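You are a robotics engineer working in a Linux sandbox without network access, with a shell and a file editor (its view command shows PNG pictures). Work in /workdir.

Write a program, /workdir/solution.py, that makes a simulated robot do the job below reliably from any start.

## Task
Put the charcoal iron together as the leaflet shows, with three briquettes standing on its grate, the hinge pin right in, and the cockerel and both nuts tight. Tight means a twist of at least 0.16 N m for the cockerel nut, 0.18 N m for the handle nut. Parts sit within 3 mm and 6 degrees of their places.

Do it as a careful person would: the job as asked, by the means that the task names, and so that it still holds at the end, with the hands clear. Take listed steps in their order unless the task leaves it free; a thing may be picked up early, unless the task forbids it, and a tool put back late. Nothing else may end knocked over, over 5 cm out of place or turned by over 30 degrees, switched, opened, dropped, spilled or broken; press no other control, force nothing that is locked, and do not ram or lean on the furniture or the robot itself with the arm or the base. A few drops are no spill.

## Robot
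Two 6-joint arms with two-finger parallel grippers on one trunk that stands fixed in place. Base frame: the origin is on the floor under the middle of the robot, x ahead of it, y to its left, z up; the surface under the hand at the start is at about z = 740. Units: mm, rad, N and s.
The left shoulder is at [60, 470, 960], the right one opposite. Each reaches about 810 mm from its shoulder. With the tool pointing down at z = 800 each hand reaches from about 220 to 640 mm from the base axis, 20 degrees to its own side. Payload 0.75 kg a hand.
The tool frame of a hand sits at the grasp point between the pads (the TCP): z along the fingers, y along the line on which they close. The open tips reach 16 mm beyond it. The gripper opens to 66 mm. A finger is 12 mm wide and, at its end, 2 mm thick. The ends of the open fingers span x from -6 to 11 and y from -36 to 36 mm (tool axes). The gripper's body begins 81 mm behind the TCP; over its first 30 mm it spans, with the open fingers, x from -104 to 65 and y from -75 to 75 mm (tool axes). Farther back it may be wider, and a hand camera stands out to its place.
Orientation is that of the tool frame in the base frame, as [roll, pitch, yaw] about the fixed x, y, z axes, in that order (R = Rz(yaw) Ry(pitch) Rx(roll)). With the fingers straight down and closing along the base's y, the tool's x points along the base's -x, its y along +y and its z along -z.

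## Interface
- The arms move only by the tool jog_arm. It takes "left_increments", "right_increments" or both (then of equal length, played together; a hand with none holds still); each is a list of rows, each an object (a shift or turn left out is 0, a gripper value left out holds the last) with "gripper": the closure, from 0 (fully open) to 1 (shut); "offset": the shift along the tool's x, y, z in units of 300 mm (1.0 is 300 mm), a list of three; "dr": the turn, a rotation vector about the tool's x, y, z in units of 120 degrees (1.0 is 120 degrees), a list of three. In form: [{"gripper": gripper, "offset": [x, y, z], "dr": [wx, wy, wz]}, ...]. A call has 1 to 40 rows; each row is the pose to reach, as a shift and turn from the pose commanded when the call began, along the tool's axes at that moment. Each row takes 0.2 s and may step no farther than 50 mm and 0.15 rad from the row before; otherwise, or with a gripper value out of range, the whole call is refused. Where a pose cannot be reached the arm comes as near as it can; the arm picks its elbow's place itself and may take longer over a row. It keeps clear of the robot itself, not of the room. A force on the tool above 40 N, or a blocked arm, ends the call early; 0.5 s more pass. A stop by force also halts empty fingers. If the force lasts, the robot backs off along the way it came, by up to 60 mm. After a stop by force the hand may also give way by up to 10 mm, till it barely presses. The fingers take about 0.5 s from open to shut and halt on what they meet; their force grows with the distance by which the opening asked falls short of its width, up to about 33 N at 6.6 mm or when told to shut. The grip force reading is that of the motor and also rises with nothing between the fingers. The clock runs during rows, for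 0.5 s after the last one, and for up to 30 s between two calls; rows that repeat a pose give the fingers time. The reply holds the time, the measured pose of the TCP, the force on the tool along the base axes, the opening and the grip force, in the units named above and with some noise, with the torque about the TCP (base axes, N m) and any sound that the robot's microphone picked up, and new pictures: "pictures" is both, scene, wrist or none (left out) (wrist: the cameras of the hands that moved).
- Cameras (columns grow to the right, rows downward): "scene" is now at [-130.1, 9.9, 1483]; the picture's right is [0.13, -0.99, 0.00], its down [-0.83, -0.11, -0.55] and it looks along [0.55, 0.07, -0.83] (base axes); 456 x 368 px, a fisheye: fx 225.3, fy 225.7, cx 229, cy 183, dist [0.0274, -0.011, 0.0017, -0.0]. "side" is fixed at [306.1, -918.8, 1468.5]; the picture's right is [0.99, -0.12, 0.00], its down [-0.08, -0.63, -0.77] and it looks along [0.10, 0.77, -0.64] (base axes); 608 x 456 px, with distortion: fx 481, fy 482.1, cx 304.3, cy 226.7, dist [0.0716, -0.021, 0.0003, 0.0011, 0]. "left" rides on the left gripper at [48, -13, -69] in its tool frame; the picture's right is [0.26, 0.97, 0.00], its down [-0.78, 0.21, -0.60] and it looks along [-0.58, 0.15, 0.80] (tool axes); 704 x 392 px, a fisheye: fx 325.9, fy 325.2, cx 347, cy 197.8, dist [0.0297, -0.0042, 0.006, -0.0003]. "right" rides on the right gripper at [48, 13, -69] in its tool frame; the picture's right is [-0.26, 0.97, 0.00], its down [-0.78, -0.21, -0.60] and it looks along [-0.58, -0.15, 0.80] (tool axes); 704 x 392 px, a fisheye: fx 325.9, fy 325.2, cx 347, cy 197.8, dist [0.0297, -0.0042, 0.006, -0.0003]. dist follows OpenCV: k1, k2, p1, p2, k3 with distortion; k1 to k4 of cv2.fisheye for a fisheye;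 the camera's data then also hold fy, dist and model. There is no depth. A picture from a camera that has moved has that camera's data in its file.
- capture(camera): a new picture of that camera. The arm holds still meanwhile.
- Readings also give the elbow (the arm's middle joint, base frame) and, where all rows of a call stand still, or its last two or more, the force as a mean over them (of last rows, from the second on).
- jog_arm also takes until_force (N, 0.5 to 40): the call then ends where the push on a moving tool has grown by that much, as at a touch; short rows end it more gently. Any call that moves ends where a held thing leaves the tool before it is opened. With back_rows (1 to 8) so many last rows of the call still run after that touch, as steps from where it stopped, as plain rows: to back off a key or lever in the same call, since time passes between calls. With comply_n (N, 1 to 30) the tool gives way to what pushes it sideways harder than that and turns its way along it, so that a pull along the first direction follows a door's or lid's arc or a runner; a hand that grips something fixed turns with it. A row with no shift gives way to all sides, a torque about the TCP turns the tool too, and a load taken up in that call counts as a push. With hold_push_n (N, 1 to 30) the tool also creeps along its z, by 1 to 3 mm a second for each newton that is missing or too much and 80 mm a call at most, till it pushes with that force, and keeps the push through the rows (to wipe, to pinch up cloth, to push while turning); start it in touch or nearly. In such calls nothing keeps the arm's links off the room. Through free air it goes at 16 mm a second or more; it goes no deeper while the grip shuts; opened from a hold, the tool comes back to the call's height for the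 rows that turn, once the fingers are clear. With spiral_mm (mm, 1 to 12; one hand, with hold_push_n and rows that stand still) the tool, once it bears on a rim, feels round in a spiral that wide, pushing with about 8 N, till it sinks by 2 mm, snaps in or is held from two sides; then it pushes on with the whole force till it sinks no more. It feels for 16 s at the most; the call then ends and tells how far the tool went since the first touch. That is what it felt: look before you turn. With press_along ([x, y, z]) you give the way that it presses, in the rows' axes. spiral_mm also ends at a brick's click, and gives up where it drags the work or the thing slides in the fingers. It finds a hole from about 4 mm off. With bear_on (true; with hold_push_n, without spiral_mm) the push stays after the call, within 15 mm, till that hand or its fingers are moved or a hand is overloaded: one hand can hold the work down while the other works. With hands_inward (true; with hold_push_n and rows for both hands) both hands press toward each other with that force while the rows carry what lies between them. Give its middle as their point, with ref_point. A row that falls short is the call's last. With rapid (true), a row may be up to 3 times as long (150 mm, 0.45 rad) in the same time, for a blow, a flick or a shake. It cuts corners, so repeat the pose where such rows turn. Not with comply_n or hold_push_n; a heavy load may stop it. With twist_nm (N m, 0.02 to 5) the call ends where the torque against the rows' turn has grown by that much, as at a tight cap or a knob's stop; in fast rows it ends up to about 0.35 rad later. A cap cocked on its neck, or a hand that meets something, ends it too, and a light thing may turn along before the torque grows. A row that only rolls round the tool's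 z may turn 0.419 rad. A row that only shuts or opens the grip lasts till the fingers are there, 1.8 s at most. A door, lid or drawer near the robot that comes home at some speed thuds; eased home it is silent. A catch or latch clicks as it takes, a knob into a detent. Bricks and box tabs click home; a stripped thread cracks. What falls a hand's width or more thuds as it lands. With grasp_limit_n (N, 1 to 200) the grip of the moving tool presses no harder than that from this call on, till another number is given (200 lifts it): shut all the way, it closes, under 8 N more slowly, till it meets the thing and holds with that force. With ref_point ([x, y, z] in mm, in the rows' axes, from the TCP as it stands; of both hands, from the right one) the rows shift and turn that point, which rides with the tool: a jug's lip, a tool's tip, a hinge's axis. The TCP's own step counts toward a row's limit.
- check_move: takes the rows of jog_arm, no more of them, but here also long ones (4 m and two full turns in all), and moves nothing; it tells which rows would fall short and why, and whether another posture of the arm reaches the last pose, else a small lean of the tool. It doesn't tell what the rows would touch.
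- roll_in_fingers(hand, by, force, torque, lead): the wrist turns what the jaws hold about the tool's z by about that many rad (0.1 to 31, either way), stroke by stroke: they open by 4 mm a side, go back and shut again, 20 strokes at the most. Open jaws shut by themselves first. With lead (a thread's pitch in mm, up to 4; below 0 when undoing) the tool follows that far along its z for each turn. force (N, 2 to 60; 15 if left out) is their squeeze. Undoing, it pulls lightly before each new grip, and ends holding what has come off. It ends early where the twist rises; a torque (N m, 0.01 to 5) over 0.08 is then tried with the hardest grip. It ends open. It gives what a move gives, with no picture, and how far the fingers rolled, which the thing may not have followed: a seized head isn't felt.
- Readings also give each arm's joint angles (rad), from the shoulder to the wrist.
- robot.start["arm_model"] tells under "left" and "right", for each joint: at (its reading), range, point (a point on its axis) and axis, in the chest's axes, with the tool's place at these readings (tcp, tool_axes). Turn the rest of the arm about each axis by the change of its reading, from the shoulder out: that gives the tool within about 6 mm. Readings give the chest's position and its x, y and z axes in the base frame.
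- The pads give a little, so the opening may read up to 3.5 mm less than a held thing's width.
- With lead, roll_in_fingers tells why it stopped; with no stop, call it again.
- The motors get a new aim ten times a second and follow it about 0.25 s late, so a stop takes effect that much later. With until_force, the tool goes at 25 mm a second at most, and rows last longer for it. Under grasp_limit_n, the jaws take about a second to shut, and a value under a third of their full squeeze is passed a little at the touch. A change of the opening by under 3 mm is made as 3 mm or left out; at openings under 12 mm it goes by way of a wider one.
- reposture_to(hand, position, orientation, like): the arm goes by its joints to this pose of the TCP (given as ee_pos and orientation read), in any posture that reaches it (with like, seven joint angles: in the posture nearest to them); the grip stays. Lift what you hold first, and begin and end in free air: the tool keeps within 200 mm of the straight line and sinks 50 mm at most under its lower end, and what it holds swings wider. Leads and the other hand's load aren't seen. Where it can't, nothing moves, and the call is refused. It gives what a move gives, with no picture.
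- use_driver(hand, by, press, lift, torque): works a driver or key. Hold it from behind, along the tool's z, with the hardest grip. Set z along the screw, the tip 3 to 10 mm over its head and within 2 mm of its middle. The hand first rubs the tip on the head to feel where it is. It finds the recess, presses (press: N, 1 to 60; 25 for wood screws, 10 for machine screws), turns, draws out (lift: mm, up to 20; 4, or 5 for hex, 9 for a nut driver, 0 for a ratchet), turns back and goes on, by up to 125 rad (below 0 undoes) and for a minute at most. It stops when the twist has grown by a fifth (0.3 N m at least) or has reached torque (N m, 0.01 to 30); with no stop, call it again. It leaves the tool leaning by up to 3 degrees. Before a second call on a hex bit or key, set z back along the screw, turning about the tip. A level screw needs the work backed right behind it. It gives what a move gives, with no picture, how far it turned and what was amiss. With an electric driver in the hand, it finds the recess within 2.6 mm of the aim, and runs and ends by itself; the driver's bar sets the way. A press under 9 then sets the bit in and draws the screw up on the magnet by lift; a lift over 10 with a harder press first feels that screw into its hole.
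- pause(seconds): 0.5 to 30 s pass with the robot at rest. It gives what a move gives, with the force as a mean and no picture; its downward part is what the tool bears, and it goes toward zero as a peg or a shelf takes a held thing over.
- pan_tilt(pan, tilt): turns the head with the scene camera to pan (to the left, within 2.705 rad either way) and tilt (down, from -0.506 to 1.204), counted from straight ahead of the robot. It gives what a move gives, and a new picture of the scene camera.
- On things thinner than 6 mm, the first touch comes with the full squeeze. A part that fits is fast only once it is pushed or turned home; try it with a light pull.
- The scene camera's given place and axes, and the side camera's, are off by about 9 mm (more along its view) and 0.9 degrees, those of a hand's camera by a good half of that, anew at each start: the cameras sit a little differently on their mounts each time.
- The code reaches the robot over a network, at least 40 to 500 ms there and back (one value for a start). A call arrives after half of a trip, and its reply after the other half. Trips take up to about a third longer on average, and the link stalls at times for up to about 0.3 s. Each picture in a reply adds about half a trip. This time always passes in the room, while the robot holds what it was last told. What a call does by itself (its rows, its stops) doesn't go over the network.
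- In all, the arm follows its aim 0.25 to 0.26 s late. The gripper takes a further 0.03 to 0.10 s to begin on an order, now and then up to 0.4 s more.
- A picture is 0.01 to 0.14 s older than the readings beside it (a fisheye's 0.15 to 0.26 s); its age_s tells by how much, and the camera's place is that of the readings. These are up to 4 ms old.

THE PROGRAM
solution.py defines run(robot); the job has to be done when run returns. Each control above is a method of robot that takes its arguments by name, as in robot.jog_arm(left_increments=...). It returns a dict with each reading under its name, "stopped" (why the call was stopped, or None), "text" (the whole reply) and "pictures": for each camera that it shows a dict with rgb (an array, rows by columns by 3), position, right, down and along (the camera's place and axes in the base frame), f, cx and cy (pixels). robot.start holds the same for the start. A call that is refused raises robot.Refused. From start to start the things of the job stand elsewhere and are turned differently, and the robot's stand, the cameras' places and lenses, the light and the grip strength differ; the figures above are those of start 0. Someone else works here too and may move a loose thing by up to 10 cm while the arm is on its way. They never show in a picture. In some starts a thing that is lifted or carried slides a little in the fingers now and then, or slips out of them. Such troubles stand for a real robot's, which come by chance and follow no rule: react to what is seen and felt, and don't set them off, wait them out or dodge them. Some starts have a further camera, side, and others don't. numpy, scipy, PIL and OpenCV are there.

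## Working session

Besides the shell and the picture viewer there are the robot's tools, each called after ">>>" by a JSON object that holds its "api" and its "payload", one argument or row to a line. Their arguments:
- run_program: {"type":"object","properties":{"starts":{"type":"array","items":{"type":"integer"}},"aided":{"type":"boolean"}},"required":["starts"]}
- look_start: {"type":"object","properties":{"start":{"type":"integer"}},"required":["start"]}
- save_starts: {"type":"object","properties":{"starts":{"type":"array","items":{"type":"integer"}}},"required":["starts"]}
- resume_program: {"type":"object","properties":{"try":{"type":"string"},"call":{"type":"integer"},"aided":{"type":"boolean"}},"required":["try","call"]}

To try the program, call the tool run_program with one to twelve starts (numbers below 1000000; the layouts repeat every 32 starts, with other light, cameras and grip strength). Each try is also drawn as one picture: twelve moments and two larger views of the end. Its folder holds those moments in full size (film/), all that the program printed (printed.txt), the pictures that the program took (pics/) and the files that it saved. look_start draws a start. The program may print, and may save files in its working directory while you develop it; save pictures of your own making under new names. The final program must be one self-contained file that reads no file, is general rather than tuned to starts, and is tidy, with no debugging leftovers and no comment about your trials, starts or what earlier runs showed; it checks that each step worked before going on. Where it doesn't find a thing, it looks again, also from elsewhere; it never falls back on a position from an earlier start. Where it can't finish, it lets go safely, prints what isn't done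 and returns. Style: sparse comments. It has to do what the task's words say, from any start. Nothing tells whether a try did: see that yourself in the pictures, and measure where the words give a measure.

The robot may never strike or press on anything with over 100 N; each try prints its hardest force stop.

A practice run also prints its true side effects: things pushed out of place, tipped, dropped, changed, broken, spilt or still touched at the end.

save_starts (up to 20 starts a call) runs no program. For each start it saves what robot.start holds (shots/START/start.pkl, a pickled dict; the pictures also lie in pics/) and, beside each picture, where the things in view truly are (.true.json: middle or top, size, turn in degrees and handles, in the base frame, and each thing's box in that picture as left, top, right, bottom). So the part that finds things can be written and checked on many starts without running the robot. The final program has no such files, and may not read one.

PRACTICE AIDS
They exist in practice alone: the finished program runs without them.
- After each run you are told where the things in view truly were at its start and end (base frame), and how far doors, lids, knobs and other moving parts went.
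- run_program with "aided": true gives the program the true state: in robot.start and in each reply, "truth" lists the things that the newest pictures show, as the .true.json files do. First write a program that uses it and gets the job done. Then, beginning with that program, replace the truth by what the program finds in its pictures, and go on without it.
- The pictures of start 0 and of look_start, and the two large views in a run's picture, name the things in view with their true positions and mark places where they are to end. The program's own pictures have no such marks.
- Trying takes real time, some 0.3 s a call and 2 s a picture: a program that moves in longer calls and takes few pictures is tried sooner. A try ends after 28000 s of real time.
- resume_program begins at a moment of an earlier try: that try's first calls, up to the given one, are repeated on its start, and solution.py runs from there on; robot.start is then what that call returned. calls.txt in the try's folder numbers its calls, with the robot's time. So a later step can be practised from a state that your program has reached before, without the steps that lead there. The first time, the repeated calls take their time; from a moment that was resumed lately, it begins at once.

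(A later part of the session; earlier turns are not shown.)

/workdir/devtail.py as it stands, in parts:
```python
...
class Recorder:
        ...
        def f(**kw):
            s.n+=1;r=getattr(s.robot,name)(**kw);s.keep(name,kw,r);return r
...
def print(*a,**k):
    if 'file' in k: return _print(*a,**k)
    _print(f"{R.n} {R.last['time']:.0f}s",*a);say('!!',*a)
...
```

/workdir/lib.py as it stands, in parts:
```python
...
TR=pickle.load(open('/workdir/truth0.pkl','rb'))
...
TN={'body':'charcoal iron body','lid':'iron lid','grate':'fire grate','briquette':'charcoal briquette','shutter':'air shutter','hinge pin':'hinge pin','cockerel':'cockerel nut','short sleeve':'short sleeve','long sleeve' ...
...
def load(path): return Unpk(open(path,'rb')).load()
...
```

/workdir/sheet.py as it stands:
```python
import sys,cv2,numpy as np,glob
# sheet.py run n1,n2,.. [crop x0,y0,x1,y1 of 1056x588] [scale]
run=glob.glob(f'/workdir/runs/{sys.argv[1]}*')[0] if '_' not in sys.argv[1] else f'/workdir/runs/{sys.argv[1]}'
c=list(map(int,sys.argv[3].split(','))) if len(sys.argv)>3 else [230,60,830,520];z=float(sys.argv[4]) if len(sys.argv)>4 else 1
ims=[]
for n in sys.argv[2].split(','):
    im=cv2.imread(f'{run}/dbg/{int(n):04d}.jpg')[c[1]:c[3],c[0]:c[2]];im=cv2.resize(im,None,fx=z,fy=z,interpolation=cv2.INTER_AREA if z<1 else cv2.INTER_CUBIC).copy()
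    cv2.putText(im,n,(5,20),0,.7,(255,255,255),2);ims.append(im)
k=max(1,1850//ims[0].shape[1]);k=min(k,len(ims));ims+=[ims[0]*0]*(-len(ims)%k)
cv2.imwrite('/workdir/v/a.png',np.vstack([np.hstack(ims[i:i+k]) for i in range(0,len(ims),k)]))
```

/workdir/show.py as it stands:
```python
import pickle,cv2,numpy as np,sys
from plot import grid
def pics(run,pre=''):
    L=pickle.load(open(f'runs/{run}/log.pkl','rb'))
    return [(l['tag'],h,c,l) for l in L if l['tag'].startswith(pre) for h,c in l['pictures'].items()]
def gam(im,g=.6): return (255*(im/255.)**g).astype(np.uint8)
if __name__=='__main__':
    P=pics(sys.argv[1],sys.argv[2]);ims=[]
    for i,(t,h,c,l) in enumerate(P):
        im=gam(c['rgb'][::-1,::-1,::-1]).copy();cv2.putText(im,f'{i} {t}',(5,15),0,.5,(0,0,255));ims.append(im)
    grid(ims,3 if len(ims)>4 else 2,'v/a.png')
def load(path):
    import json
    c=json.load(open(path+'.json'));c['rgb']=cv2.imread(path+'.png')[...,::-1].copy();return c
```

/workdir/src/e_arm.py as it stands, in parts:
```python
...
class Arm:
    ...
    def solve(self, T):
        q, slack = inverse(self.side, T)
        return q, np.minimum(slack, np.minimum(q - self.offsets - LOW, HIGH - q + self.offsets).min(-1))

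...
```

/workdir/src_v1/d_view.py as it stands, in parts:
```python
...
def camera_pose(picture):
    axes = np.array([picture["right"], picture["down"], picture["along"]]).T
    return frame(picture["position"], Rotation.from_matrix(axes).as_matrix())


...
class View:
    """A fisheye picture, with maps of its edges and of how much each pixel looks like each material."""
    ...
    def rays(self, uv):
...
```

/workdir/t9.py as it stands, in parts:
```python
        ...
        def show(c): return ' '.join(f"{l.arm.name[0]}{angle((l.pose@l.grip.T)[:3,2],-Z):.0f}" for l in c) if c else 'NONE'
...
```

View /workdir/v/a.png

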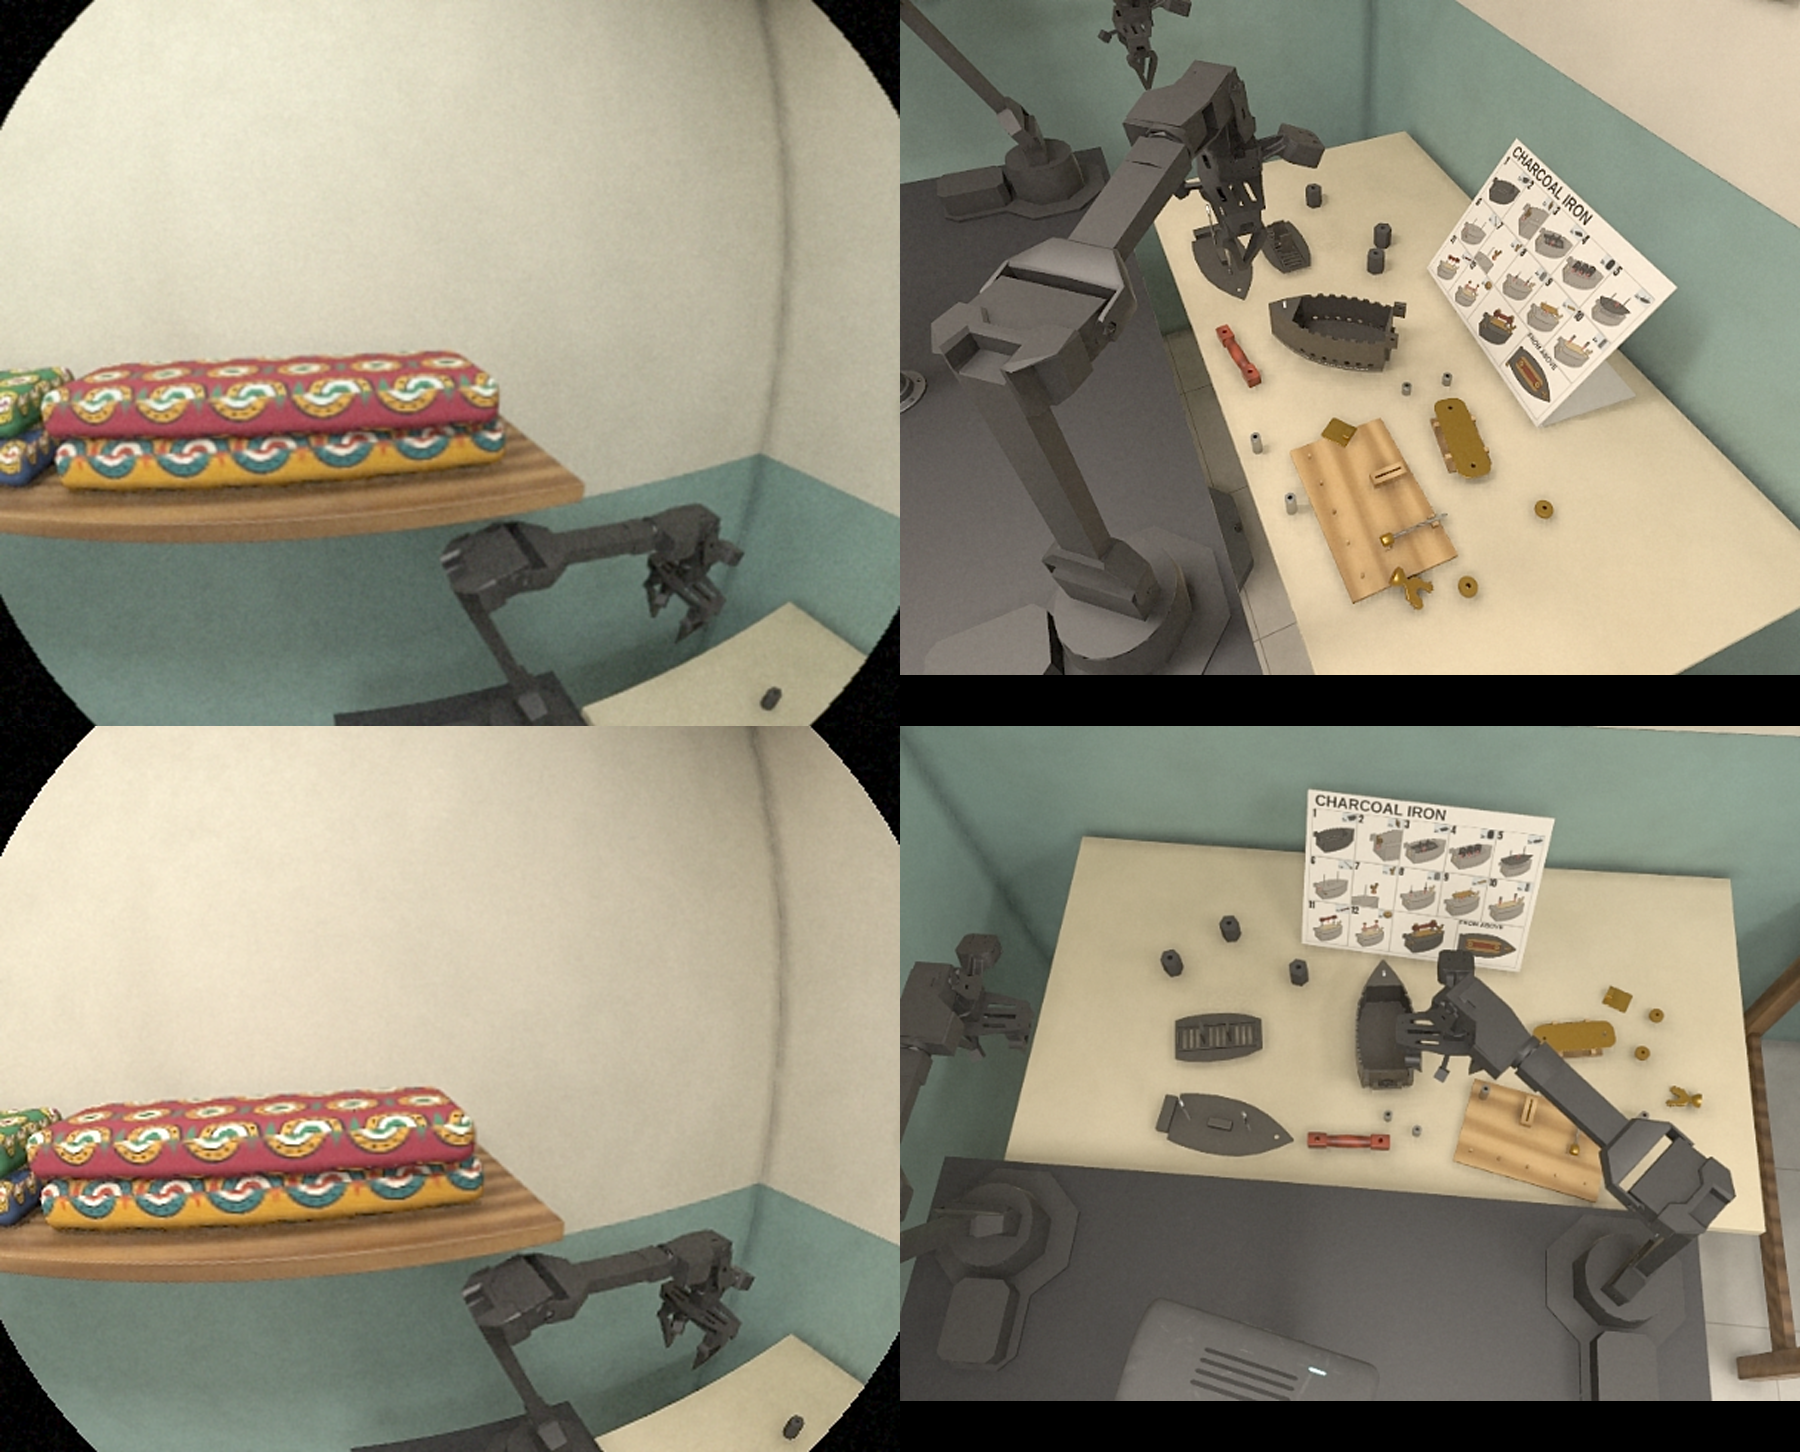

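```bash
cd /workdir; python3 - <<'E'
from lib import *
import show
for st,pts in ((18,dict(tab=(790,602),back=(503,393),ftop=(584,482),fbot=(584,498),l=(0,535),elbow=(497,524))),(21,dict(tab=(791,1335-726),back=(478,1127-726),ftop=(565,1220-726),fbot=(565,1237-726),l=(0,1277-726),elbow=(520,1255-726)))):
    c=show.load(f'runs/015_start{st}/pics/001_scene');v=View(c);C=camera_pose(c);z=900/456
    ray=lambda k:C[:3,:3]@v.rays((np.array(pts[k])+.5)/z-.5)
    at=lambda k,ax,val:C[:3,3]+ray(k)*(val-C[ax,3])/ray(k)[ax]
    t=at('tab',2,740);print(st,'table corner',t,'elbow top',at('elbow',1,470))
    for dy in (30,60,90):
        b=at('back',1,t[1]+dy);f=at('ftop',2,b[2]);print('  back',b,'front',f,'under',at('fbot',1,f[1]),at('l',1,f[1]))
E
python3 - <<'E'
import pickle,glob,numpy as np
for st in range(32):
    s=pickle.load(open(f'/workdir/shots/{st}/start.pkl','rb'))
    print(st,np.round(s['left_joint angles'],2)[[0,1,3]],np.round(s['left_elbow']),np.round(s['right_joint angles'],2)[[0,1,3]],end=' | ' if st%2==0 else '\n')
E
```

```text
18 table corner [905.33 548.9  740.  ] elbow top [ -28.93  470.   1307.73]
  back [  16.66  578.9  1415.57] front [ -15.31  342.62 1415.57] under [ -13.63  342.62 1402.24] [-445.59  342.62 1400.35]
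  back [  28.94  608.9  1406.56] front [  -5.03  357.76 1406.56] under [  -3.24  357.76 1392.39] [-462.38  357.76 1390.39]
  back [  41.23  638.9  1397.55] front [   5.25  372.9  1397.55] under [   7.14  372.9  1382.54] [-479.16  372.9  1380.42]
21 table corner [882.68 528.64 740.  ] elbow top [  -2.81  470.   1296.41]
  back [ -22.42  558.64 1414.98] front [ -36.38  333.14 1414.98] under [ -34.88  333.14 1401.31] [-443.12  333.14 1392.8 ]
  back [ -12.15  588.64 1405.53] front [ -27.02  348.33 1405.53] under [ -25.43  348.33 1390.96] [-460.48  348.33 1381.89]
  back [  -1.88  618.64 1396.08] front [ -17.67  363.52 1396.08] under [ -15.98  363.52 1380.61] [-477.84  363.52 1370.98]
0 [0.92 0.37 1.3 ] [ 158.  340. 1219.] [0.87 0.09 1.33] | 1 [0.88 0.18 1.48] [ 130.  384. 1245.] [0.91 0.28 1.34]
2 [0.9  0.27 1.43] [ 145.  362. 1233.] [0.92 0.32 1.26] | 3 [0.88 0.11 1.43] [ 120.  398. 1251.] [0.95 0.49 0.94]
4 [0.89 0.22 1.33] [ 137.  375. 1240.] [0.72 0.15 1.53] | 5 [0.88 0.13 1.37] [ 123.  394. 1250.] [0.94 0.44 1.18]
6 [1.04 0.14 1.29] [ 112.  382. 1248.] [-0.72  0.04  1.48] | 7 [0.75 0.3  1.4 ] [ 165.  372. 1230.] [0.93 0.39 1.26]
8 [ 0.67 -0.01  1.42] [ 105.  434. 1260.] [0.99 0.68 0.78] | 9 [0.91 0.29 1.25] [ 148.  358. 1231.] [0.9  0.26 1.32]
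10 [0.91 0.32 1.36] [ 153.  350. 1226.] [0.75 0.28 1.43] | 11 [0.46 0.02 1.52] [ 118.  441. 1259.] [1.1  0.56 0.79]
12 [0.7  0.09 1.53] [ 126.  415. 1254.] [0.9  0.26 1.25] | 13 [0.89 0.18 1.37] [ 130.  384. 1245.] [0.92 0.34 1.33]
14 [0.7  0.07 1.44] [ 122.  418. 1255.] [0.97 0.6  0.92] | 15 [0.87 0.06 1.31] [ 110.  412. 1256.] [0.97 0.59 0.93]
16 [0.9  0.28 1.35] [ 146.  361. 1232.] [0.72 0.19 1.55] | 17 [0.88 0.16 1.48] [ 128.  387. 1246.] [0.88 0.16 1.33]
18 [ 0.   -0.39  2.04] [   2.  470. 1260.] [0.87 0.08 1.35] | 19 [0.89 0.22 1.44] [ 137.  375. 1240.] [1.04 0.14 1.25]
20 [0.43 0.23 1.4 ] [ 174.  418. 1239.] [0.92 0.36 1.21] | 21 [ 0.   -0.39  2.04] [   2.  470. 1260.] [0.87 0.07 1.43]
22 [1.06 0.33 1.11] [ 135.  335. 1224.] [0.74 0.24 1.41] | 23 [0.89 0.17 1.39] [ 130.  385. 1245.] [1.05 0.18 1.26]
24 [0.89 0.23 1.5 ] [ 139.  372. 1239.] [0.93 0.4  1.24] | 25 [0.92 0.36 1.31] [ 158.  341. 1220.] [0.74 0.22 1.42]
26 [0.88 0.11 1.44] [ 119.  399. 1252.] [0.92 0.34 1.34] | 27 [0.69 0.04 1.6 ] [ 115.  425. 1257.] [0.97 0.6  0.84]
28 [0.92 0.34 1.26] [ 154.  347. 1224.] [1.04 0.14 1.31] | 29 [0.9  0.24 1.48] [ 140.  369. 1237.] [0.91 0.3  1.39]
30 [1.04 0.17 1.27] [ 115.  375. 1245.] [0.93 0.4  1.25] | 31 [0.93 0.4  1.25] [ 162.  333. 1214.] [0.89 0.21 1.41]
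```

```bash
cd /workdir; python3 - <<'E'
from lib import *
for run in ('013_start18','012_start18'):
    L=pickle.load(open(f'runs/{run}/log.pkl','rb'));print(run)
    for l in L[:9]:
        r=l['reply'];print(l['n'],l['name'],list(l['kw'])[:1],np.round(r['left_joint angles'],2),np.round(r['left_ee_pos']),np.round(r['left_wrist_force']),r['stopped'])
E
cat runs/013_start18/printed.txt | head; head -20 runs/013_start18/trace.txt
```

```text
013_start18
0 start [] [ 0.   -0.39  0.    2.04 -0.    1.5   0.  ] [ 299.  470. 1036.] [ 1.  0. -1.] None
1 reposture_to ['hand'] [ 0.   -0.39  0.    2.04 -0.    1.5   0.01] [ 299.  470. 1036.] [-1.  1.  0.] None
2 jog_arm ['right_increments'] [ 0.   -0.39  0.    2.04 -0.    1.5   0.01] [ 299.  470. 1036.] [-2.  0.  0.] None
3 reposture_to ['hand'] [ 0.   -0.39  0.    2.04 -0.    1.5   0.01] [ 299.  470. 1037.] [4. 0. 2.] None
4 jog_arm ['left_increments'] [ 0.09 -0.1   0.    1.93  0.03  1.66  0.08] [ 311.  443. 1001.] [ 5. -0.  2.] stopped in row 7 (left hand): the arm was blocked (upper arm on something outside); the commanded pose is now the measured one
5 reposture_to ['hand'] [ 0.09 -0.1   0.    1.93  0.03  1.66  0.08] [ 311.  443. 1001.] [-3.  1. -1.] None
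6 jog_arm ['left_increments'] [ 0.09 -0.09  0.    1.92  0.03  1.67  0.09] [ 311.  442. 1001.] [2. 0. 1.] stopped in row 4 (left hand): the arm was blocked (upper arm on something outside); the commanded pose is now the measured one
7 reposture_to ['hand'] [ 0.09 -0.09  0.    1.92  0.03  1.67  0.09] [ 311.  442. 1001.] [-1. -1.  0.] None
8 jog_arm ['left_increments'] [ 0.09 -0.08  0.    1.91  0.03  1.68  0.09] [312. 440. 999.] [ 4. -0. -1.] stopped in row 4 (left hand): the arm was blocked (upper arm on something outside); the commanded pose is now the measured one
012_start18
0 start [] [ 0.   -0.39  0.    2.04 -0.    1.5   0.  ] [ 299.  470. 1036.] [ 1.  0. -1.] None
1 reposture_to ['hand'] [ 0.   -0.39  0.    2.04 -0.    1.5   0.  ] [ 299.  470. 1036.] [ 4.  0. -0.] None
2 jog_arm ['left_increments'] [-0.14 -0.52  0.    1.98  0.    1.67 -0.15] [ 260.  499. 1083.] [ 1. -0. -4.] None
3 reposture_to ['hand'] [-0.15 -0.52  0.    1.98  0.    1.67 -0.15] [ 260.  499. 1084.] [ 1. -1. -4.] None
4 jog_arm ['right_increments'] [-0.15 -0.52  0.    1.98  0.    1.67 -0.15] [ 260.  499. 1084.] [ 0.  0. -3.] None
5 jog_arm ['left_increments'] [-0.15 -0.11  0.    1.5  -0.08  1.68 -0.94] [ 391.  535. 1120.] [-1.  1.  2.] stopped in row 11 (left hand): the arm was blocked (upper arm on something outside); the commanded pose is now the measured one
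6 reposture_to ['hand'] [-0.15 -0.11  0.    1.5  -0.08  1.68 -0.94] [ 389.  535. 1120.] [-4.  0. -3.] None
7 jog_arm ['left_increments'] [-0.14 -0.11  0.    1.5  -0.09  1.68 -0.96] [ 391.  534. 1120.] [1. 0. 1.] stopped in row 3 (left hand): the arm was blocked (upper arm on something outside); the commanded pose is now the measured one
8 reposture_to ['hand'] [-0.14 -0.11  0.    1.5  -0.09  1.68 -0.96] [ 390.  534. 1120.] [-5. -0. -5.] None
4 7s Trouble: the left arm was halted: stopped in row 7 (left hand): the arm was blocked (upper arm on something outside); the commanded pose is now the measured one
6 9s Trouble: the left arm was halted: stopped in row 4 (left hand): the arm was blocked (upper arm on something outside); the commanded pose is now the measured one
8 11s Trouble: the left arm was halted: stopped in row 4 (left hand): the arm was blocked (upper arm on something outside); the commanded pose is now the measured one
18 48s Trouble: the left arm was halted: stopped in row 8 (left hand): the arm was blocked (upper arm on something outside); the commanded pose is now the measured one
solution.py", line 1250, in go
    self.require_free(arm)
    ~~~~~~~~~~~~~~~~~^^^^^
  File "solution.py", line 1254, in require_free
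    raise Trouble(f"the {arm.name} arm was halted: {arm.reply['stopped'] or 'out of reach'}")
<run_path>.Trouble: the left arm was halted: stopped in row 8 (left hand): the arm was blocked (upper arm on something outside); the commanded pose is now the measured one
0 0s == CK 0 cpu0
4 7s !! Trouble: the left arm was halted: stopped in row 7 (left hand): the arm was blocked (upper arm on something outside); the commanded pose is now the measured one
4 7s == CK 0 cpu1
6 9s !! Trouble: the left arm was halted: stopped in row 4 (left hand): the arm was blocked (upper arm on something outside); the commanded pose is now the measured one
6 9s == CK 0 cpu1
8 11s !! Trouble: the left arm was halted: stopped in row 4 (left hand): the arm was blocked (upper arm on something outside); the commanded pose is now the measured one
8 11s == CK 0 cpu1
18 48s !! Trouble: the left arm was halted: stopped in row 8 (left hand): the arm was blocked (upper arm on something outside); the commanded pose is now the measured one
18 48s Traceback (most recent call last):
  File "solution.py", line 2015, in run
    job=job or Job(R);job.work()
                      ~~~~~~~~^^
  File "solution.py", line 1916, in work
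    self.first_survey()
    ~~~~~~~~~~~~~~~~~^^
  File "solution.py", line 1370, in first_survey
    views = self.survey(340)
  File "solution.py", line 1358, in survey
    self.glance(np.array([x + aside, -arm.side * (y + aside)]), distance, views, arm)
    ~~~~~~~~~~~^^^^^^^^^^^^^^^^^^^^^^^^^^^^^^^^^^^^^^^^^^^^^^^^^^^^^^^^^^^^^^^^^^^^^^
```

```bash
cd /workdir; python3 - <<'E'
from lib import *
import show
for st,pts,sp in ((18,dict(corner=(762,455),back=(503,393),ftop=(584,482),fbot=(584,498),l=(0,535)),[(444,60),(440,120)]),(21,dict(corner=(762,1183-726),back=(478,1127-726),ftop=(565,1220-726),fbot=(565,1237-726),l=(0,1277-726)),[(30,45),(140,160)])):
    c=show.load(f'runs/015_start{st}/pics/001_scene');v=View(c);C=camera_pose(c);z=900/456
    ray=lambda k:C[:3,:3]@v.rays((np.array(pts[k])+.5)/z-.5)
    at=lambda k,ax,val:C[:3,3]+ray(k)*(val-C[ax,3])/ray(k)[ax]
    s=show.load(f'runs/015_start{st}/pics/000_side');S=camera_pose(s);zs=900/s['rgb'].shape[1]
    for p in sp:
        u=cv2.undistortPoints(np.float32([[np.array(p)/zs]]),np.array([[s['f'],0,s['cx']],[0,s['fy'],s['cy']],[0,0,1]]),np.array(s['dist']))[0,0]
        d=S[:3,:3]@np.r_[u,1];t=np.linalg.solve(np.c_[ray('corner')[:2],-d[:2]],(S-C)[:2,3]);w=C[:3,3]+t[0]*ray('corner')
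        b=at('back',1,w[1]);f=at('ftop',2,b[2]);print(st,'corner',w,'back',b,'front',f,'under',at('fbot',1,f[1]),at('l',1,f[1]))
E
```

```text
18 corner [ 846.93  753.73 1123.73] back [  88.25  753.73 1363.08] front [  44.58  430.84 1363.08] under [  46.87  430.84 1344.86] [-543.41  430.84 1342.28]
18 corner [ 827.97  741.67 1131.78] back [  83.32  741.67 1366.69] front [  40.45  424.76 1366.69] under [  42.7   424.76 1348.81] [-536.66  424.76 1346.28]
21 corner [ 789.46  717.21 1143.39] back [  31.86  717.21 1365.02] front [  13.06  413.43 1365.02] under [  15.08  413.43 1346.62] [-534.87  413.43 1335.14]
21 corner [1375.02 1089.38  892.1 ] back [ 159.26 1089.38 1247.78] front [ 129.08  601.89 1247.78] under [ 132.32  601.89 1218.23] [-750.21  601.89 1199.82]
```

```bash
cd /workdir; python3 - <<'E'
from lib import *
for run in ('012_start18','013_start18','015_start18'):
    L=pickle.load(open(f'runs/{run}/log.pkl','rb'));print(run)
    for l in L[8 if run<'015' else 0:26]:
        r=l['reply']
        if 'left_increments' in l['kw'] or l['kw'].get('hand')=='left' and 0: print(l['n'],len(l['kw']['left_increments']),np.round(r['left_joint angles'],2)[[0,1,3,4,5,6]],np.round(r['left_elbow']),np.round(r['left_ee_pos']),(r['stopped'] or '')[:75])
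E
grep -l "blocked" runs/*/printed.txt runs/*/calls.txt 2>/dev/null | head; python3 - <<'E'
import pickle,glob,numpy as np
for f in sorted(glob.glob('/workdir/runs/01[1-5]*/log.pkl')):
    L=pickle.load(open(f,'rb'))
    try: q=np.array([l['reply']['left_joint angles'] for l in L if 'left_joint angles' in l['reply']]);b=sum('blocked' in (l['reply']['stopped'] or '') for l in L)
    except Exception as e: continue
    print(f[14:26],q[:,1].min().round(2),b,end='; ')
E
```

```text
012_start18
9 14 [-0.14 -0.11  1.5  -0.08  1.68 -0.92] [  86.  474. 1265.] [ 392.  532. 1120.] stopped in row 3 (left hand): the arm was blocked (upper arm on something o
11 13 [ 0.4  -0.17  1.62  0.35  1.71  0.27] [  68.  467. 1266.] [ 310.  291. 1113.] 
12 9 [0.86 0.24 1.13 0.14 1.89 0.55] [ 144.  372. 1237.] [ 301.  149. 1102.] 
13 12 [0.3  0.44 0.93 0.35 1.84 0.73] [ 233.  417. 1207.] [ 480.  272. 1080.] 
14 22 [-0.13  0.22  1.5   0.53  0.96  1.99] [ 182.  486. 1240.] [ 579.  455. 1039.] 
15 5 [-0.16  0.2   1.54  0.54  0.9   2.05] [ 177.  488. 1242.] [ 580.  471. 1038.] 
16 22 [-0.15 -0.1   1.73  0.31  1.23  1.12] [  89.  474. 1264.] [ 449.  471. 1065.] stopped in row 16 (left hand): the arm was blocked (upper arm on something 
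013_start18
8 6 [ 0.09 -0.08  1.91  0.03  1.68  0.09] [  96.  467. 1264.] [312. 440. 999.] stopped in row 4 (left hand): the arm was blocked (upper arm on something o
10 6 [ 0.1  -0.04  1.9   0.04  1.69  0.1 ] [ 107.  465. 1262.] [313. 437. 994.] 
11 22 [ 0.11  0.48  1.21 -0.42  1.51 -1.25] [ 249.  450. 1199.] [545. 499. 981.] 
12 18 [ 0.61  0.67  0.95 -0.65  1.42 -1.77] [ 251.  337. 1158.] [583. 252. 985.] 
13 14 [ 1.03  0.2   1.7  -0.64  1.45 -1.61] [ 121.  369. 1242.] [352. 212. 985.] 
14 24 [ 1.09  0.11  1.83 -0.34  0.58 -2.88] [ 103.  389. 1252.] [319.  53. 986.] 
15 14 [ 0.62  0.58  1.18  0.14  0.74 -2.95] [ 233.  346. 1179.] [560.  88. 967.] 
16 14 [ 0.83  0.6   1.01 -0.32  1.26 -2.95] [ 207.  308. 1174.] [490.  86. 979.] 
17 22 [ 0.55  0.12  1.44 -0.18  1.42 -1.58] [ 142.  420. 1250.] [ 442.  276. 1057.] 
18 22 [ 0.44 -0.07  1.63 -0.13  1.48 -1.  ] [  95.  454. 1263.] [ 395.  341. 1070.] stopped in row 8 (left hand): the arm was blocked (upper arm on something o
015_start18
runs/013_start18/printed.txt
011_start0/l -0.45 0; 011_start1/l -0.46 0; 011_start2/l -0.45 0; 011_start3/l -0.45 0; 012_start1/l -0.54 0; 012_start12/ -0.54 0; 012_start15/ -0.54 0; 012_start18/ -0.52 4; 012_start2/l -0.54 0; 012_start23/ -0.54 0; 012_start27/ -0.53 0; 012_start4/l -0.54 0; 012_start5/l -0.53 0; 012_start6/l -0.54 0; 012_start8/l -0.54 0; 012_start9/l -0.54 0; 013_start1/l -0.51 0; 013_start12/ -0.51 0; 013_start18/ -0.39 4; 013_start2/l -0.5 0; 014_start1/l -0.5 0; 014_start2/l -0.5 0; 015_start18/ -0.39 0; 015_start21/ -0.39 0; 
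```

```bash
cd /workdir; python3 - <<'E'
from lib import *
for run in ('013_start2','013_start1','013_start12'):
    L=pickle.load(open(f'runs/{run}/log.pkl','rb'))
    rows=[len(next(v for k,v in l['kw'].items() if 'increments' in k)) for l in L if l['name']=='jog_arm']
    print(run,len(L),'rows',sum(rows),'long',sum(r for r in rows if r>=15),'pics',sum(len(l['reply']['pictures']) for l in L),'t',L[-1]['reply']['time'])
for side,s in (('l',470),('r',-470)):
    print(side,sorted([(round(np.hypot(x['centre'][0]-60,x['centre'][1]-s)),st,x['name'][:9]) for st in range(32) for x in TR[st] if x['name'] in TN.values()])[:8])
E
tail -2 runs/013_start2/printed.txt; cut -c1-170 runs/013_start2/trace.txt | tail -95
```

```text
013_start2 234 rows 2054 long 1113 pics 99 t 677.8
013_start1 241 rows 1829 long 820 pics 91 t 604.4
013_start12 198 rows 1721 long 915 pics 85 t 648.7
l [(233, 11, 'iron lid'), (257, 29, 'iron lid'), (270, 15, 'iron lid'), (282, 5, 'iron lid'), (283, 3, 'iron lid'), (285, 7, 'iron lid'), (292, 8, 'iron lid'), (298, 14, 'iron lid')]
r [(225, 28, 'short sle'), (228, 7, 'cockerel '), (229, 19, 'short sle'), (236, 0, 'long slee'), (236, 1, 'short sle'), (236, 9, 'handle nu'), (241, 2, 'cockerel '), (242, 23, 'short sle')]

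fitted 1 calls 233 t 677.8 cpu 79
138 460s look r body:0.77[0.1 0.2 0.5][ 0.  0. -0.]
138 460s dragged [320.  14.]87 hand [320.  14.]87 plan [322.  12.]87
138 460s == CK 0 cpu68
138 460s drags [320.  14.]87
138 460s == CK 0 cpu69
138 460s plan shutter[ 633. -176.  746.] r20@[ 633. -176.] r20@[ 580. -450.] r35@[ 580. -450.] r55@[314. -87.]
142 481s look r shutter:0.89[0.4 0.3 0.8][ 0.  -0.2 -0.3]
143 484s look r shutter:0.69[ 0.  -0.8  0.3][-0.4 -0.8 -0.2]
144 486s look r shutter:0.65[-0.2 -0.1 -0.1][-0.6 -0.9  0.2]
146 489s home r gap28.1 F[-12.  -7.   5.] [ 0.5 -0.1  0. ]
147 490s close r gap17.0 F[-2. -1.  6.] w17.6
148 493s look r shutter:0.58[ 0.1  0.7 -0.2][ 0.7  0.1 -0.9]
148 493s == CK 0 cpu70
148 493s plan shutter[ 630. -176.  790.] r19@[ 630. -176.] r20@[ 580. -450.] r35@[ 580. -450.] r55@[314. -87.]
151 508s look r shutter:0.66[-0.  -0.4 -0.3][-1.1 -1.   0.6]
153 512s bear r gap17.0 F[-10.  -1.   2.] 0.7 [-1.7 -0.8 -2.7]
156 517s look r shutter:0.76[-0.5  0.8 -1.3][ 0.7 -0.8 -0. ]
156 517s == CK 0 cpu71
156 517s plan shutter[ 583. -449.  746.] r35@[ 583. -449.] r55@[314. -87.]
157 522s look r shutter:0.83[-0.8  0.5 -1.2][ 0.4 -0.4 -0. ]
158 524s look r shutter:0.83[-0.5 -0.1 -0.9][ 0.1  0.1 -0.1]
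159 526s look r shutter:0.79[-0.  -0.4 -0.1][ 0.  -0.   0.1]
160 528s home r gap28.1 F[-7.  2.  6.] [-0.3  0.1 -0.5]
161 529s close r gap17.0 F[-6.  1.  4.] w17.6
162 531s look r shutter:0.75[-1.2  0.4  1.3][-0.   1.7 -0.5]
162 531s == CK 0 cpu71
162 531s plan shutter[ 582. -448.  793.] r35@[ 582. -448.] r57@[314. -87.]
164 542s look r body:0.54[ 1.2 -1.5 -1.5][ 0.  -0.3  0. ] shutter:0.77[-1.   0.3  1.4][ 0.2  1.9 -0.4]
165 544s look r body:0.53[ 0.2 -0.3 -0.1][-0.2 -0.   0. ] shutter:0.78[-0.6  0.4  0. ][ 0.2  0.4 -0.5]
166 546s look r body:0.56[-0.1  0.  -0. ][-0.   0.  -0.1] shutter:0.79[-0.3  0.1 -0.1][ 0.1  0.1 -0.2]
169 551s home r gap17.0 F[-2.  0.  1.] [ 0.2 -0.3  0.4]
170 553s engage r gap17.0 F[-3. -3.  3.] [-0.7 -0.2  0.8] [-0. -0.  1.]
171 554s slide r gap17.0 F[-4. -4.  4.] 12.0 [-0.9 -0.2 -0.4] [-0. -0.  1.]
172 556s slide r gap17.0 F[-3. -6.  4.] 1.0 [-0.8 -0.6  0.5] [-0. -0.  1.]
174 558s bear r gap17.0 F[ -9. -12.  13.] -1.1 [-1.1 -1.4 -3.9]
177 563s look r shutter:0.57[-3.4  0.5  0.5][ 0.6  0.3 -1.2]
177 563s seated shutter[315. -88. 779.] [-0.7 -0.6  0.8] [ 0.2 -0.4 -0.1]
177 563s == CK 1 cpu72
177 563s plan grate[511. 348. 768.] l0@[511. 348.] l0@[320.   5.]
180 575s look l grate:0.72[ 0.4 -1.3  0.7][0.6 0.1 0.1]
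181 578s look l grate:0.65[-0.2 -0.5  0.7][0.1 0.2 0.1]
182 579s look l grate:0.61[ 0.  -0.1  0.4][-0.1  0.1  0.1]
184 582s home l gap62.1 F[-4.  1.  2.] [ 0.3  0.6 -0.2]
185 584s close l gap51.6 F[-5.  0.  5.] w51.9
186 587s look l grate:0.56[-0.2  0.3  0.1][-0.1 -0.1  0. ]
186 587s == CK 1 cpu73
186 587s plan grate[510. 349. 815.] l1@[510. 349.] l0@[320.   5.]
189 600s look l body:0.74[-0.4  0.   0. ][0.1 0.1 0. ] grate:0.44[ 0.  -0.4 -0.3][ 0.2 -0.2  0.3]
190 602s look l body:0.74[-0.3  0.3  0.1][ 0.3  0.1 -0. ] grate:0.44[-0.  -0.2 -0.2][ 0.  -0.1  0.1]
191 604s look l body:0.70[0.  0.2 0.3][ 0.2  0.1 -0. ] grate:0.44[-0.1 -0.1  0.5][-0.1  0.2 -0. ]
194 609s home l gap51.6 F[-2.  3. -3.] [-1.   0.5 -0.3]
195 610s engage l gap51.6 F[-0. -1.  2.] [-2.1  1.1 -4.2] [-0. -0.  1.]
196 612s look l body:0.75[0.1 0.3 0.1][-0.  -0.1 -0.1] grate:0.42[ 0.1  0.  -0.3][ 0.  -0.1 -0. ]
199 617s home l gap51.6 F[  6. -10.  -6.] [-0.8  0.1 -0.4]
200 619s engage l gap51.6 F[-1.  1. -1.] [ 0.1  1.4 -6.8] [-0. -0.  1.]
201 621s look l body:0.72[-0.1  0.2  0.2][ 0.3  0.  -0. ] grate:0.36[ 0.1 -0.2 -0.5][-0.5 -0.3 -0. ]
204 625s home l gap51.6 F[ 0. -2. -6.] [ 0.6 -1.5 -0.2]
205 627s engage l gap51.6 F[-2.  3. -2.] [-0.2 -0.9 -3.7] [-0. -0.  1.]
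206 629s look l body:0.73[ 0.  -0.1  0.5][0.  0.1 0.1] grate:0.45[-0.1  0.6 -0.1][ 1.1 -0.  -0.4]
209 633s home l gap51.6 F[-1.  3. -4.] [ 0.3 -0.7 -0.4]
210 635s engage l gap51.6 F[ 0. -0. -1.] [-0.8  1.6 -6. ] [-0. -0.  1.]
211 637s look l body:0.74[-0.1  0.3  0.3][ 0.1  0.1 -0. ] grate:0.43[-0.2  0.4 -0.1][ 0.9  0.1 -0.4]
214 642s home l gap51.6 F[-2.  4. -4.] [ 0.1 -0.4  0.2]
215 644s engage l gap51.6 F[ 0.  1. -2.] [-0.4  0.8 -4.9] [-0. -0.  1.]
216 646s look l body:0.68[ 0.   0.2 -0.3][ 0.1 -0.1 -0. ] grate:0.42[-0.3  0.3  0.4][ 0.8  0.4 -0.3]
219 650s home l gap51.6 F[ 4. -8. -4.] [-0.3  1.4 -0.9]
220 652s engage l gap51.6 F[-1.  1. -1.] [-1.   1.7 -6.8] [-0. -0.  1.]
220 652s !! Trouble: the grate did not go in
220 652s == CK 1 cpu77
220 652s plan grate[321.   3. 842.] l1@[321.   3.] l0@[320.   4.]
221 655s look l body:0.75[-0.   0.   0.3][0.1 0.1 0.1] grate:0.44[-0.  -0.3 -0. ][-0.4  0.1  0.3]
222 658s look l body:0.75[-0.1  0.7  0.2][ 0.3  0.1 -0. ] grate:0.44[-0.  -0.  -0.1][-0.  -0.   0.1]
223 660s look l body:0.72[-0.1 -0.1 -0.3][0. 0. 0.] grate:0.45[-0.   0.1  0.2][ 0.1  0.  -0.1]
226 664s home l gap51.6 F[-2.  4. -5.] [-0.5 -0.3  0.6]
227 666s engage l gap51.6 F[-2.  3. -2.] [-1.   0.5 -1.2] [-0. -0.  1.]
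228 668s slide l gap51.6 F[0. 0. 0.] 44.8 [-1.5  1.6 -2.1] [-0. -0.  1.]
229 670s slide l gap51.6 F[-0.  0. -0.] 30.2 [-1.6  1.6 -1.2] [-0. -0.  1.]
230 672s slide l gap51.6 F[ 0. -0. -0.] 15.6 [-1.5  1.5 -2. ] [-0. -0.  1.]
231 673s slide l gap51.6 F[ 0. -1.  4.] 1.0 [-1.7  1.7 -3.1] [-0. -0.  1.]
232 675s bear l gap51.6 F[1. 1. 8.] 3.9 [-1.7  1.9 -5.9]
233 678s !! Trouble: the grate stuck 4 mm from its seat
233 678s Traceback (most recent call last):
  File "solution.py", line 2015, in run
    job=job or Job(R);job.work()
                      ~~~~~~~~^^
  File "solution.py", line 1921, in work
    self.advance(STEPS[len(self.fitted)])
    ~~~~~~~~~~~~^^^^^^^^^^^^^^^^^^^^^^^^^
  File "solution.py", line 1901, in advance
    self.insert(thing, step, chain[1].same)
    ~~~~~~~~~~~^^^^^^^^^^^^^^^^^^^^^^^^^^^^
  File "solution.py", line 1833, in insert
    raise Trouble(f"the {thing.kind.name} stuck {short:.0f} mm from its seat")
<run_path>.Trouble: the grate stuck 4 mm from its seat
```

```bash
cd /workdir; python3 - <<'E'
from lib import *
print(sorted({x['name'] for st in range(32) for x in TR[st]}))
for f in sorted(glob.glob('worlds/*.pkl'),key=lambda f:int(f[7:-4])):
    st=int(f[7:-4])
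    try: w=load(f)
    except Exception as e: print(f,e);continue
    print(st,w.bounds[:,1].round(),[np.round(x['centre'][:2]) for x in TR[st] if x['name']=='iron lid'])
print([(st,[np.round(x['centre'][:2]).tolist() for x in TR[st] if x['name']=='iron lid'][0]) for st in (11,29,15,5,3,7,8,14)])
E
sed -n 60,90p lib.py; tail -30 runs/013_start2/printed.txt | cut -c1-250; ls runs/013_start2
```

```text
['air shutter', 'charcoal briquette', 'charcoal iron body', 'cockerel nut', 'fire grate', 'handle nut', 'heat shield', 'hinge pin', 'iron lid', 'long sleeve', 'short sleeve', 'wooden handle']
1 [-673.  664.] [array([337., 234.])]
2 [-667.  670.] [array([337., 276.])]
4 [-667.  670.] [array([318., 256.])]
5 [-613.  715.] [array([310., 339.])]
6 [-622.  712.] [array([388., 314.])]
8 [-565.  772.] [array([352., 467.])]
9 [-667.  670.] [array([303., 261.])]
12 [-670.  664.] [array([381., 356.])]
15 [-568.  769.] [array([323., 407.])]
18 [-772.  568.] [array([342., 212.])]
23 [-727.  613.] [array([337., 273.])]
27 [-562.  775.] [array([390., 418.])]
[(11, [286.0, 412.0]), (29, [306.0, 395.0]), (15, [323.0, 407.0]), (5, [310.0, 339.0]), (3, [319.0, 356.0]), (7, [298.0, 313.0]), (8, [352.0, 467.0]), (14, [320.0, 325.0])]
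        if isinstance(o,Grip) and id(o) in GRIPID: return 'G',GRIPID[id(o)]
class Unpk(pickle.Unpickler):
    def find_class(s,m,n): return globals()[n] if n in('Job','Planner','Arm','Thing','Grip') else super().find_class(m,n)
    def persistent_load(s,p):
        K={k.name:k for k in KINDS}
        return K[p[1]] if p[0]=='K' else K[p[1]].shape if p[0]=='S' else K[p[1][0]].grips[p[1][1]] if p[0]=='G' else None
KINDS=[k for f in FAMILIES for k in f]+[STAND,LEAFLET]
GRIPID={id(g):(k.name,i) for k in KINDS for i,g in enumerate(k.grips)}
def dump(w,path):
    for a in w.arms: a.reply=dict(a.reply,pictures={})
    Pk(open(path,'wb')).dump(w)
def load(path): return Unpk(open(path,'rb')).load()
def topview(w,extra=(),z=.6):
    im=cv2.cvtColor(np.uint8(150+100*(w.inland>0)),cv2.COLOR_GRAY2BGR);im=cv2.resize(im,None,fx=3*z,fy=3*z)
    px=lambda P:np.int32(cell_of(P)*3*z)
    for t in w.things: cv2.fillConvexPoly(im,cv2.convexHull(px(carry(t.pose,t.shape.corners))),[(60,60,60),(200,120,0),(0,170,220),(0,0,200),(130,180,230),(255,255,255)][t.kind.tone]) if t.kind in FIXED else 0
    for t in w.things: cv2.fillConvexPoly(im,cv2.convexHull(px(carry(t.pose,t.shape.corners))),[(60,60,60),(200,120,0),(0,170,220),(0,0,200),(130,180,230),(255,255,255)][t.kind.tone]) if t.kind not in FIXED else 0
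    for P,c in extra: cv2.polylines(im,[cv2.convexHull(px(P))],True,c,1)
    return im.transpose(1,0,2)[::-1,::-1][:,int(120*z):-int(120*z)].copy()
72 278s Trouble: the fingers did not get round the body
125 428s Trouble: the fingers did not get round the body
220 652s Trouble: the grate did not go in
233 678s Trouble: the grate stuck 4 mm from its seat
n work
    self.advance(STEPS[len(self.fitted)])
    ~~~~~~~~~~~~^^^^^^^^^^^^^^^^^^^^^^^^^
  File "solution.py", line 1901, in advance
    self.insert(thing, step, chain[1].same)
    ~~~~~~~~~~~^^^^^^^^^^^^^^^^^^^^^^^^^^^^
  File "solution.py", line 1833, in insert
    raise Trouble(f"the {thing.kind.name} stuck {short:.0f} mm from its seat")
<run_path>.Trouble: the grate stuck 4 mm from its seat

fitted 1 calls 233 t 677.8 cpu 79
calls.txt
ck
dbg
film
film.png
log.pkl
pics
printed.txt
solution.py
trace.txt
```

```bash
cd /workdir; python3 sheet.py 013_start2 182,191,199,223 100,0,1000,588 1 2>&1 | tail -1; ls runs/013_start2/dbg | tail -22 | tr '\n' ' '
```

```text
TypeError: 'NoneType' object is not subscriptable
0158.jpg 0159.jpg 0162.jpg 0164.jpg 0165.jpg 0166.jpg 0177.jpg 0180.jpg 0181.jpg 0182.jpg 0186.jpg 0189.jpg 0190.jpg 0191.jpg 0196.jpg 0201.jpg 0206.jpg 0211.jpg 0216.jpg 0221.jpg 0222.jpg 0223.jpg 
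```

```bash
cd /workdir; python3 sheet.py 013_start2 182,191,206,223 100,0,1000,588 1
```

```text
(no output)
```

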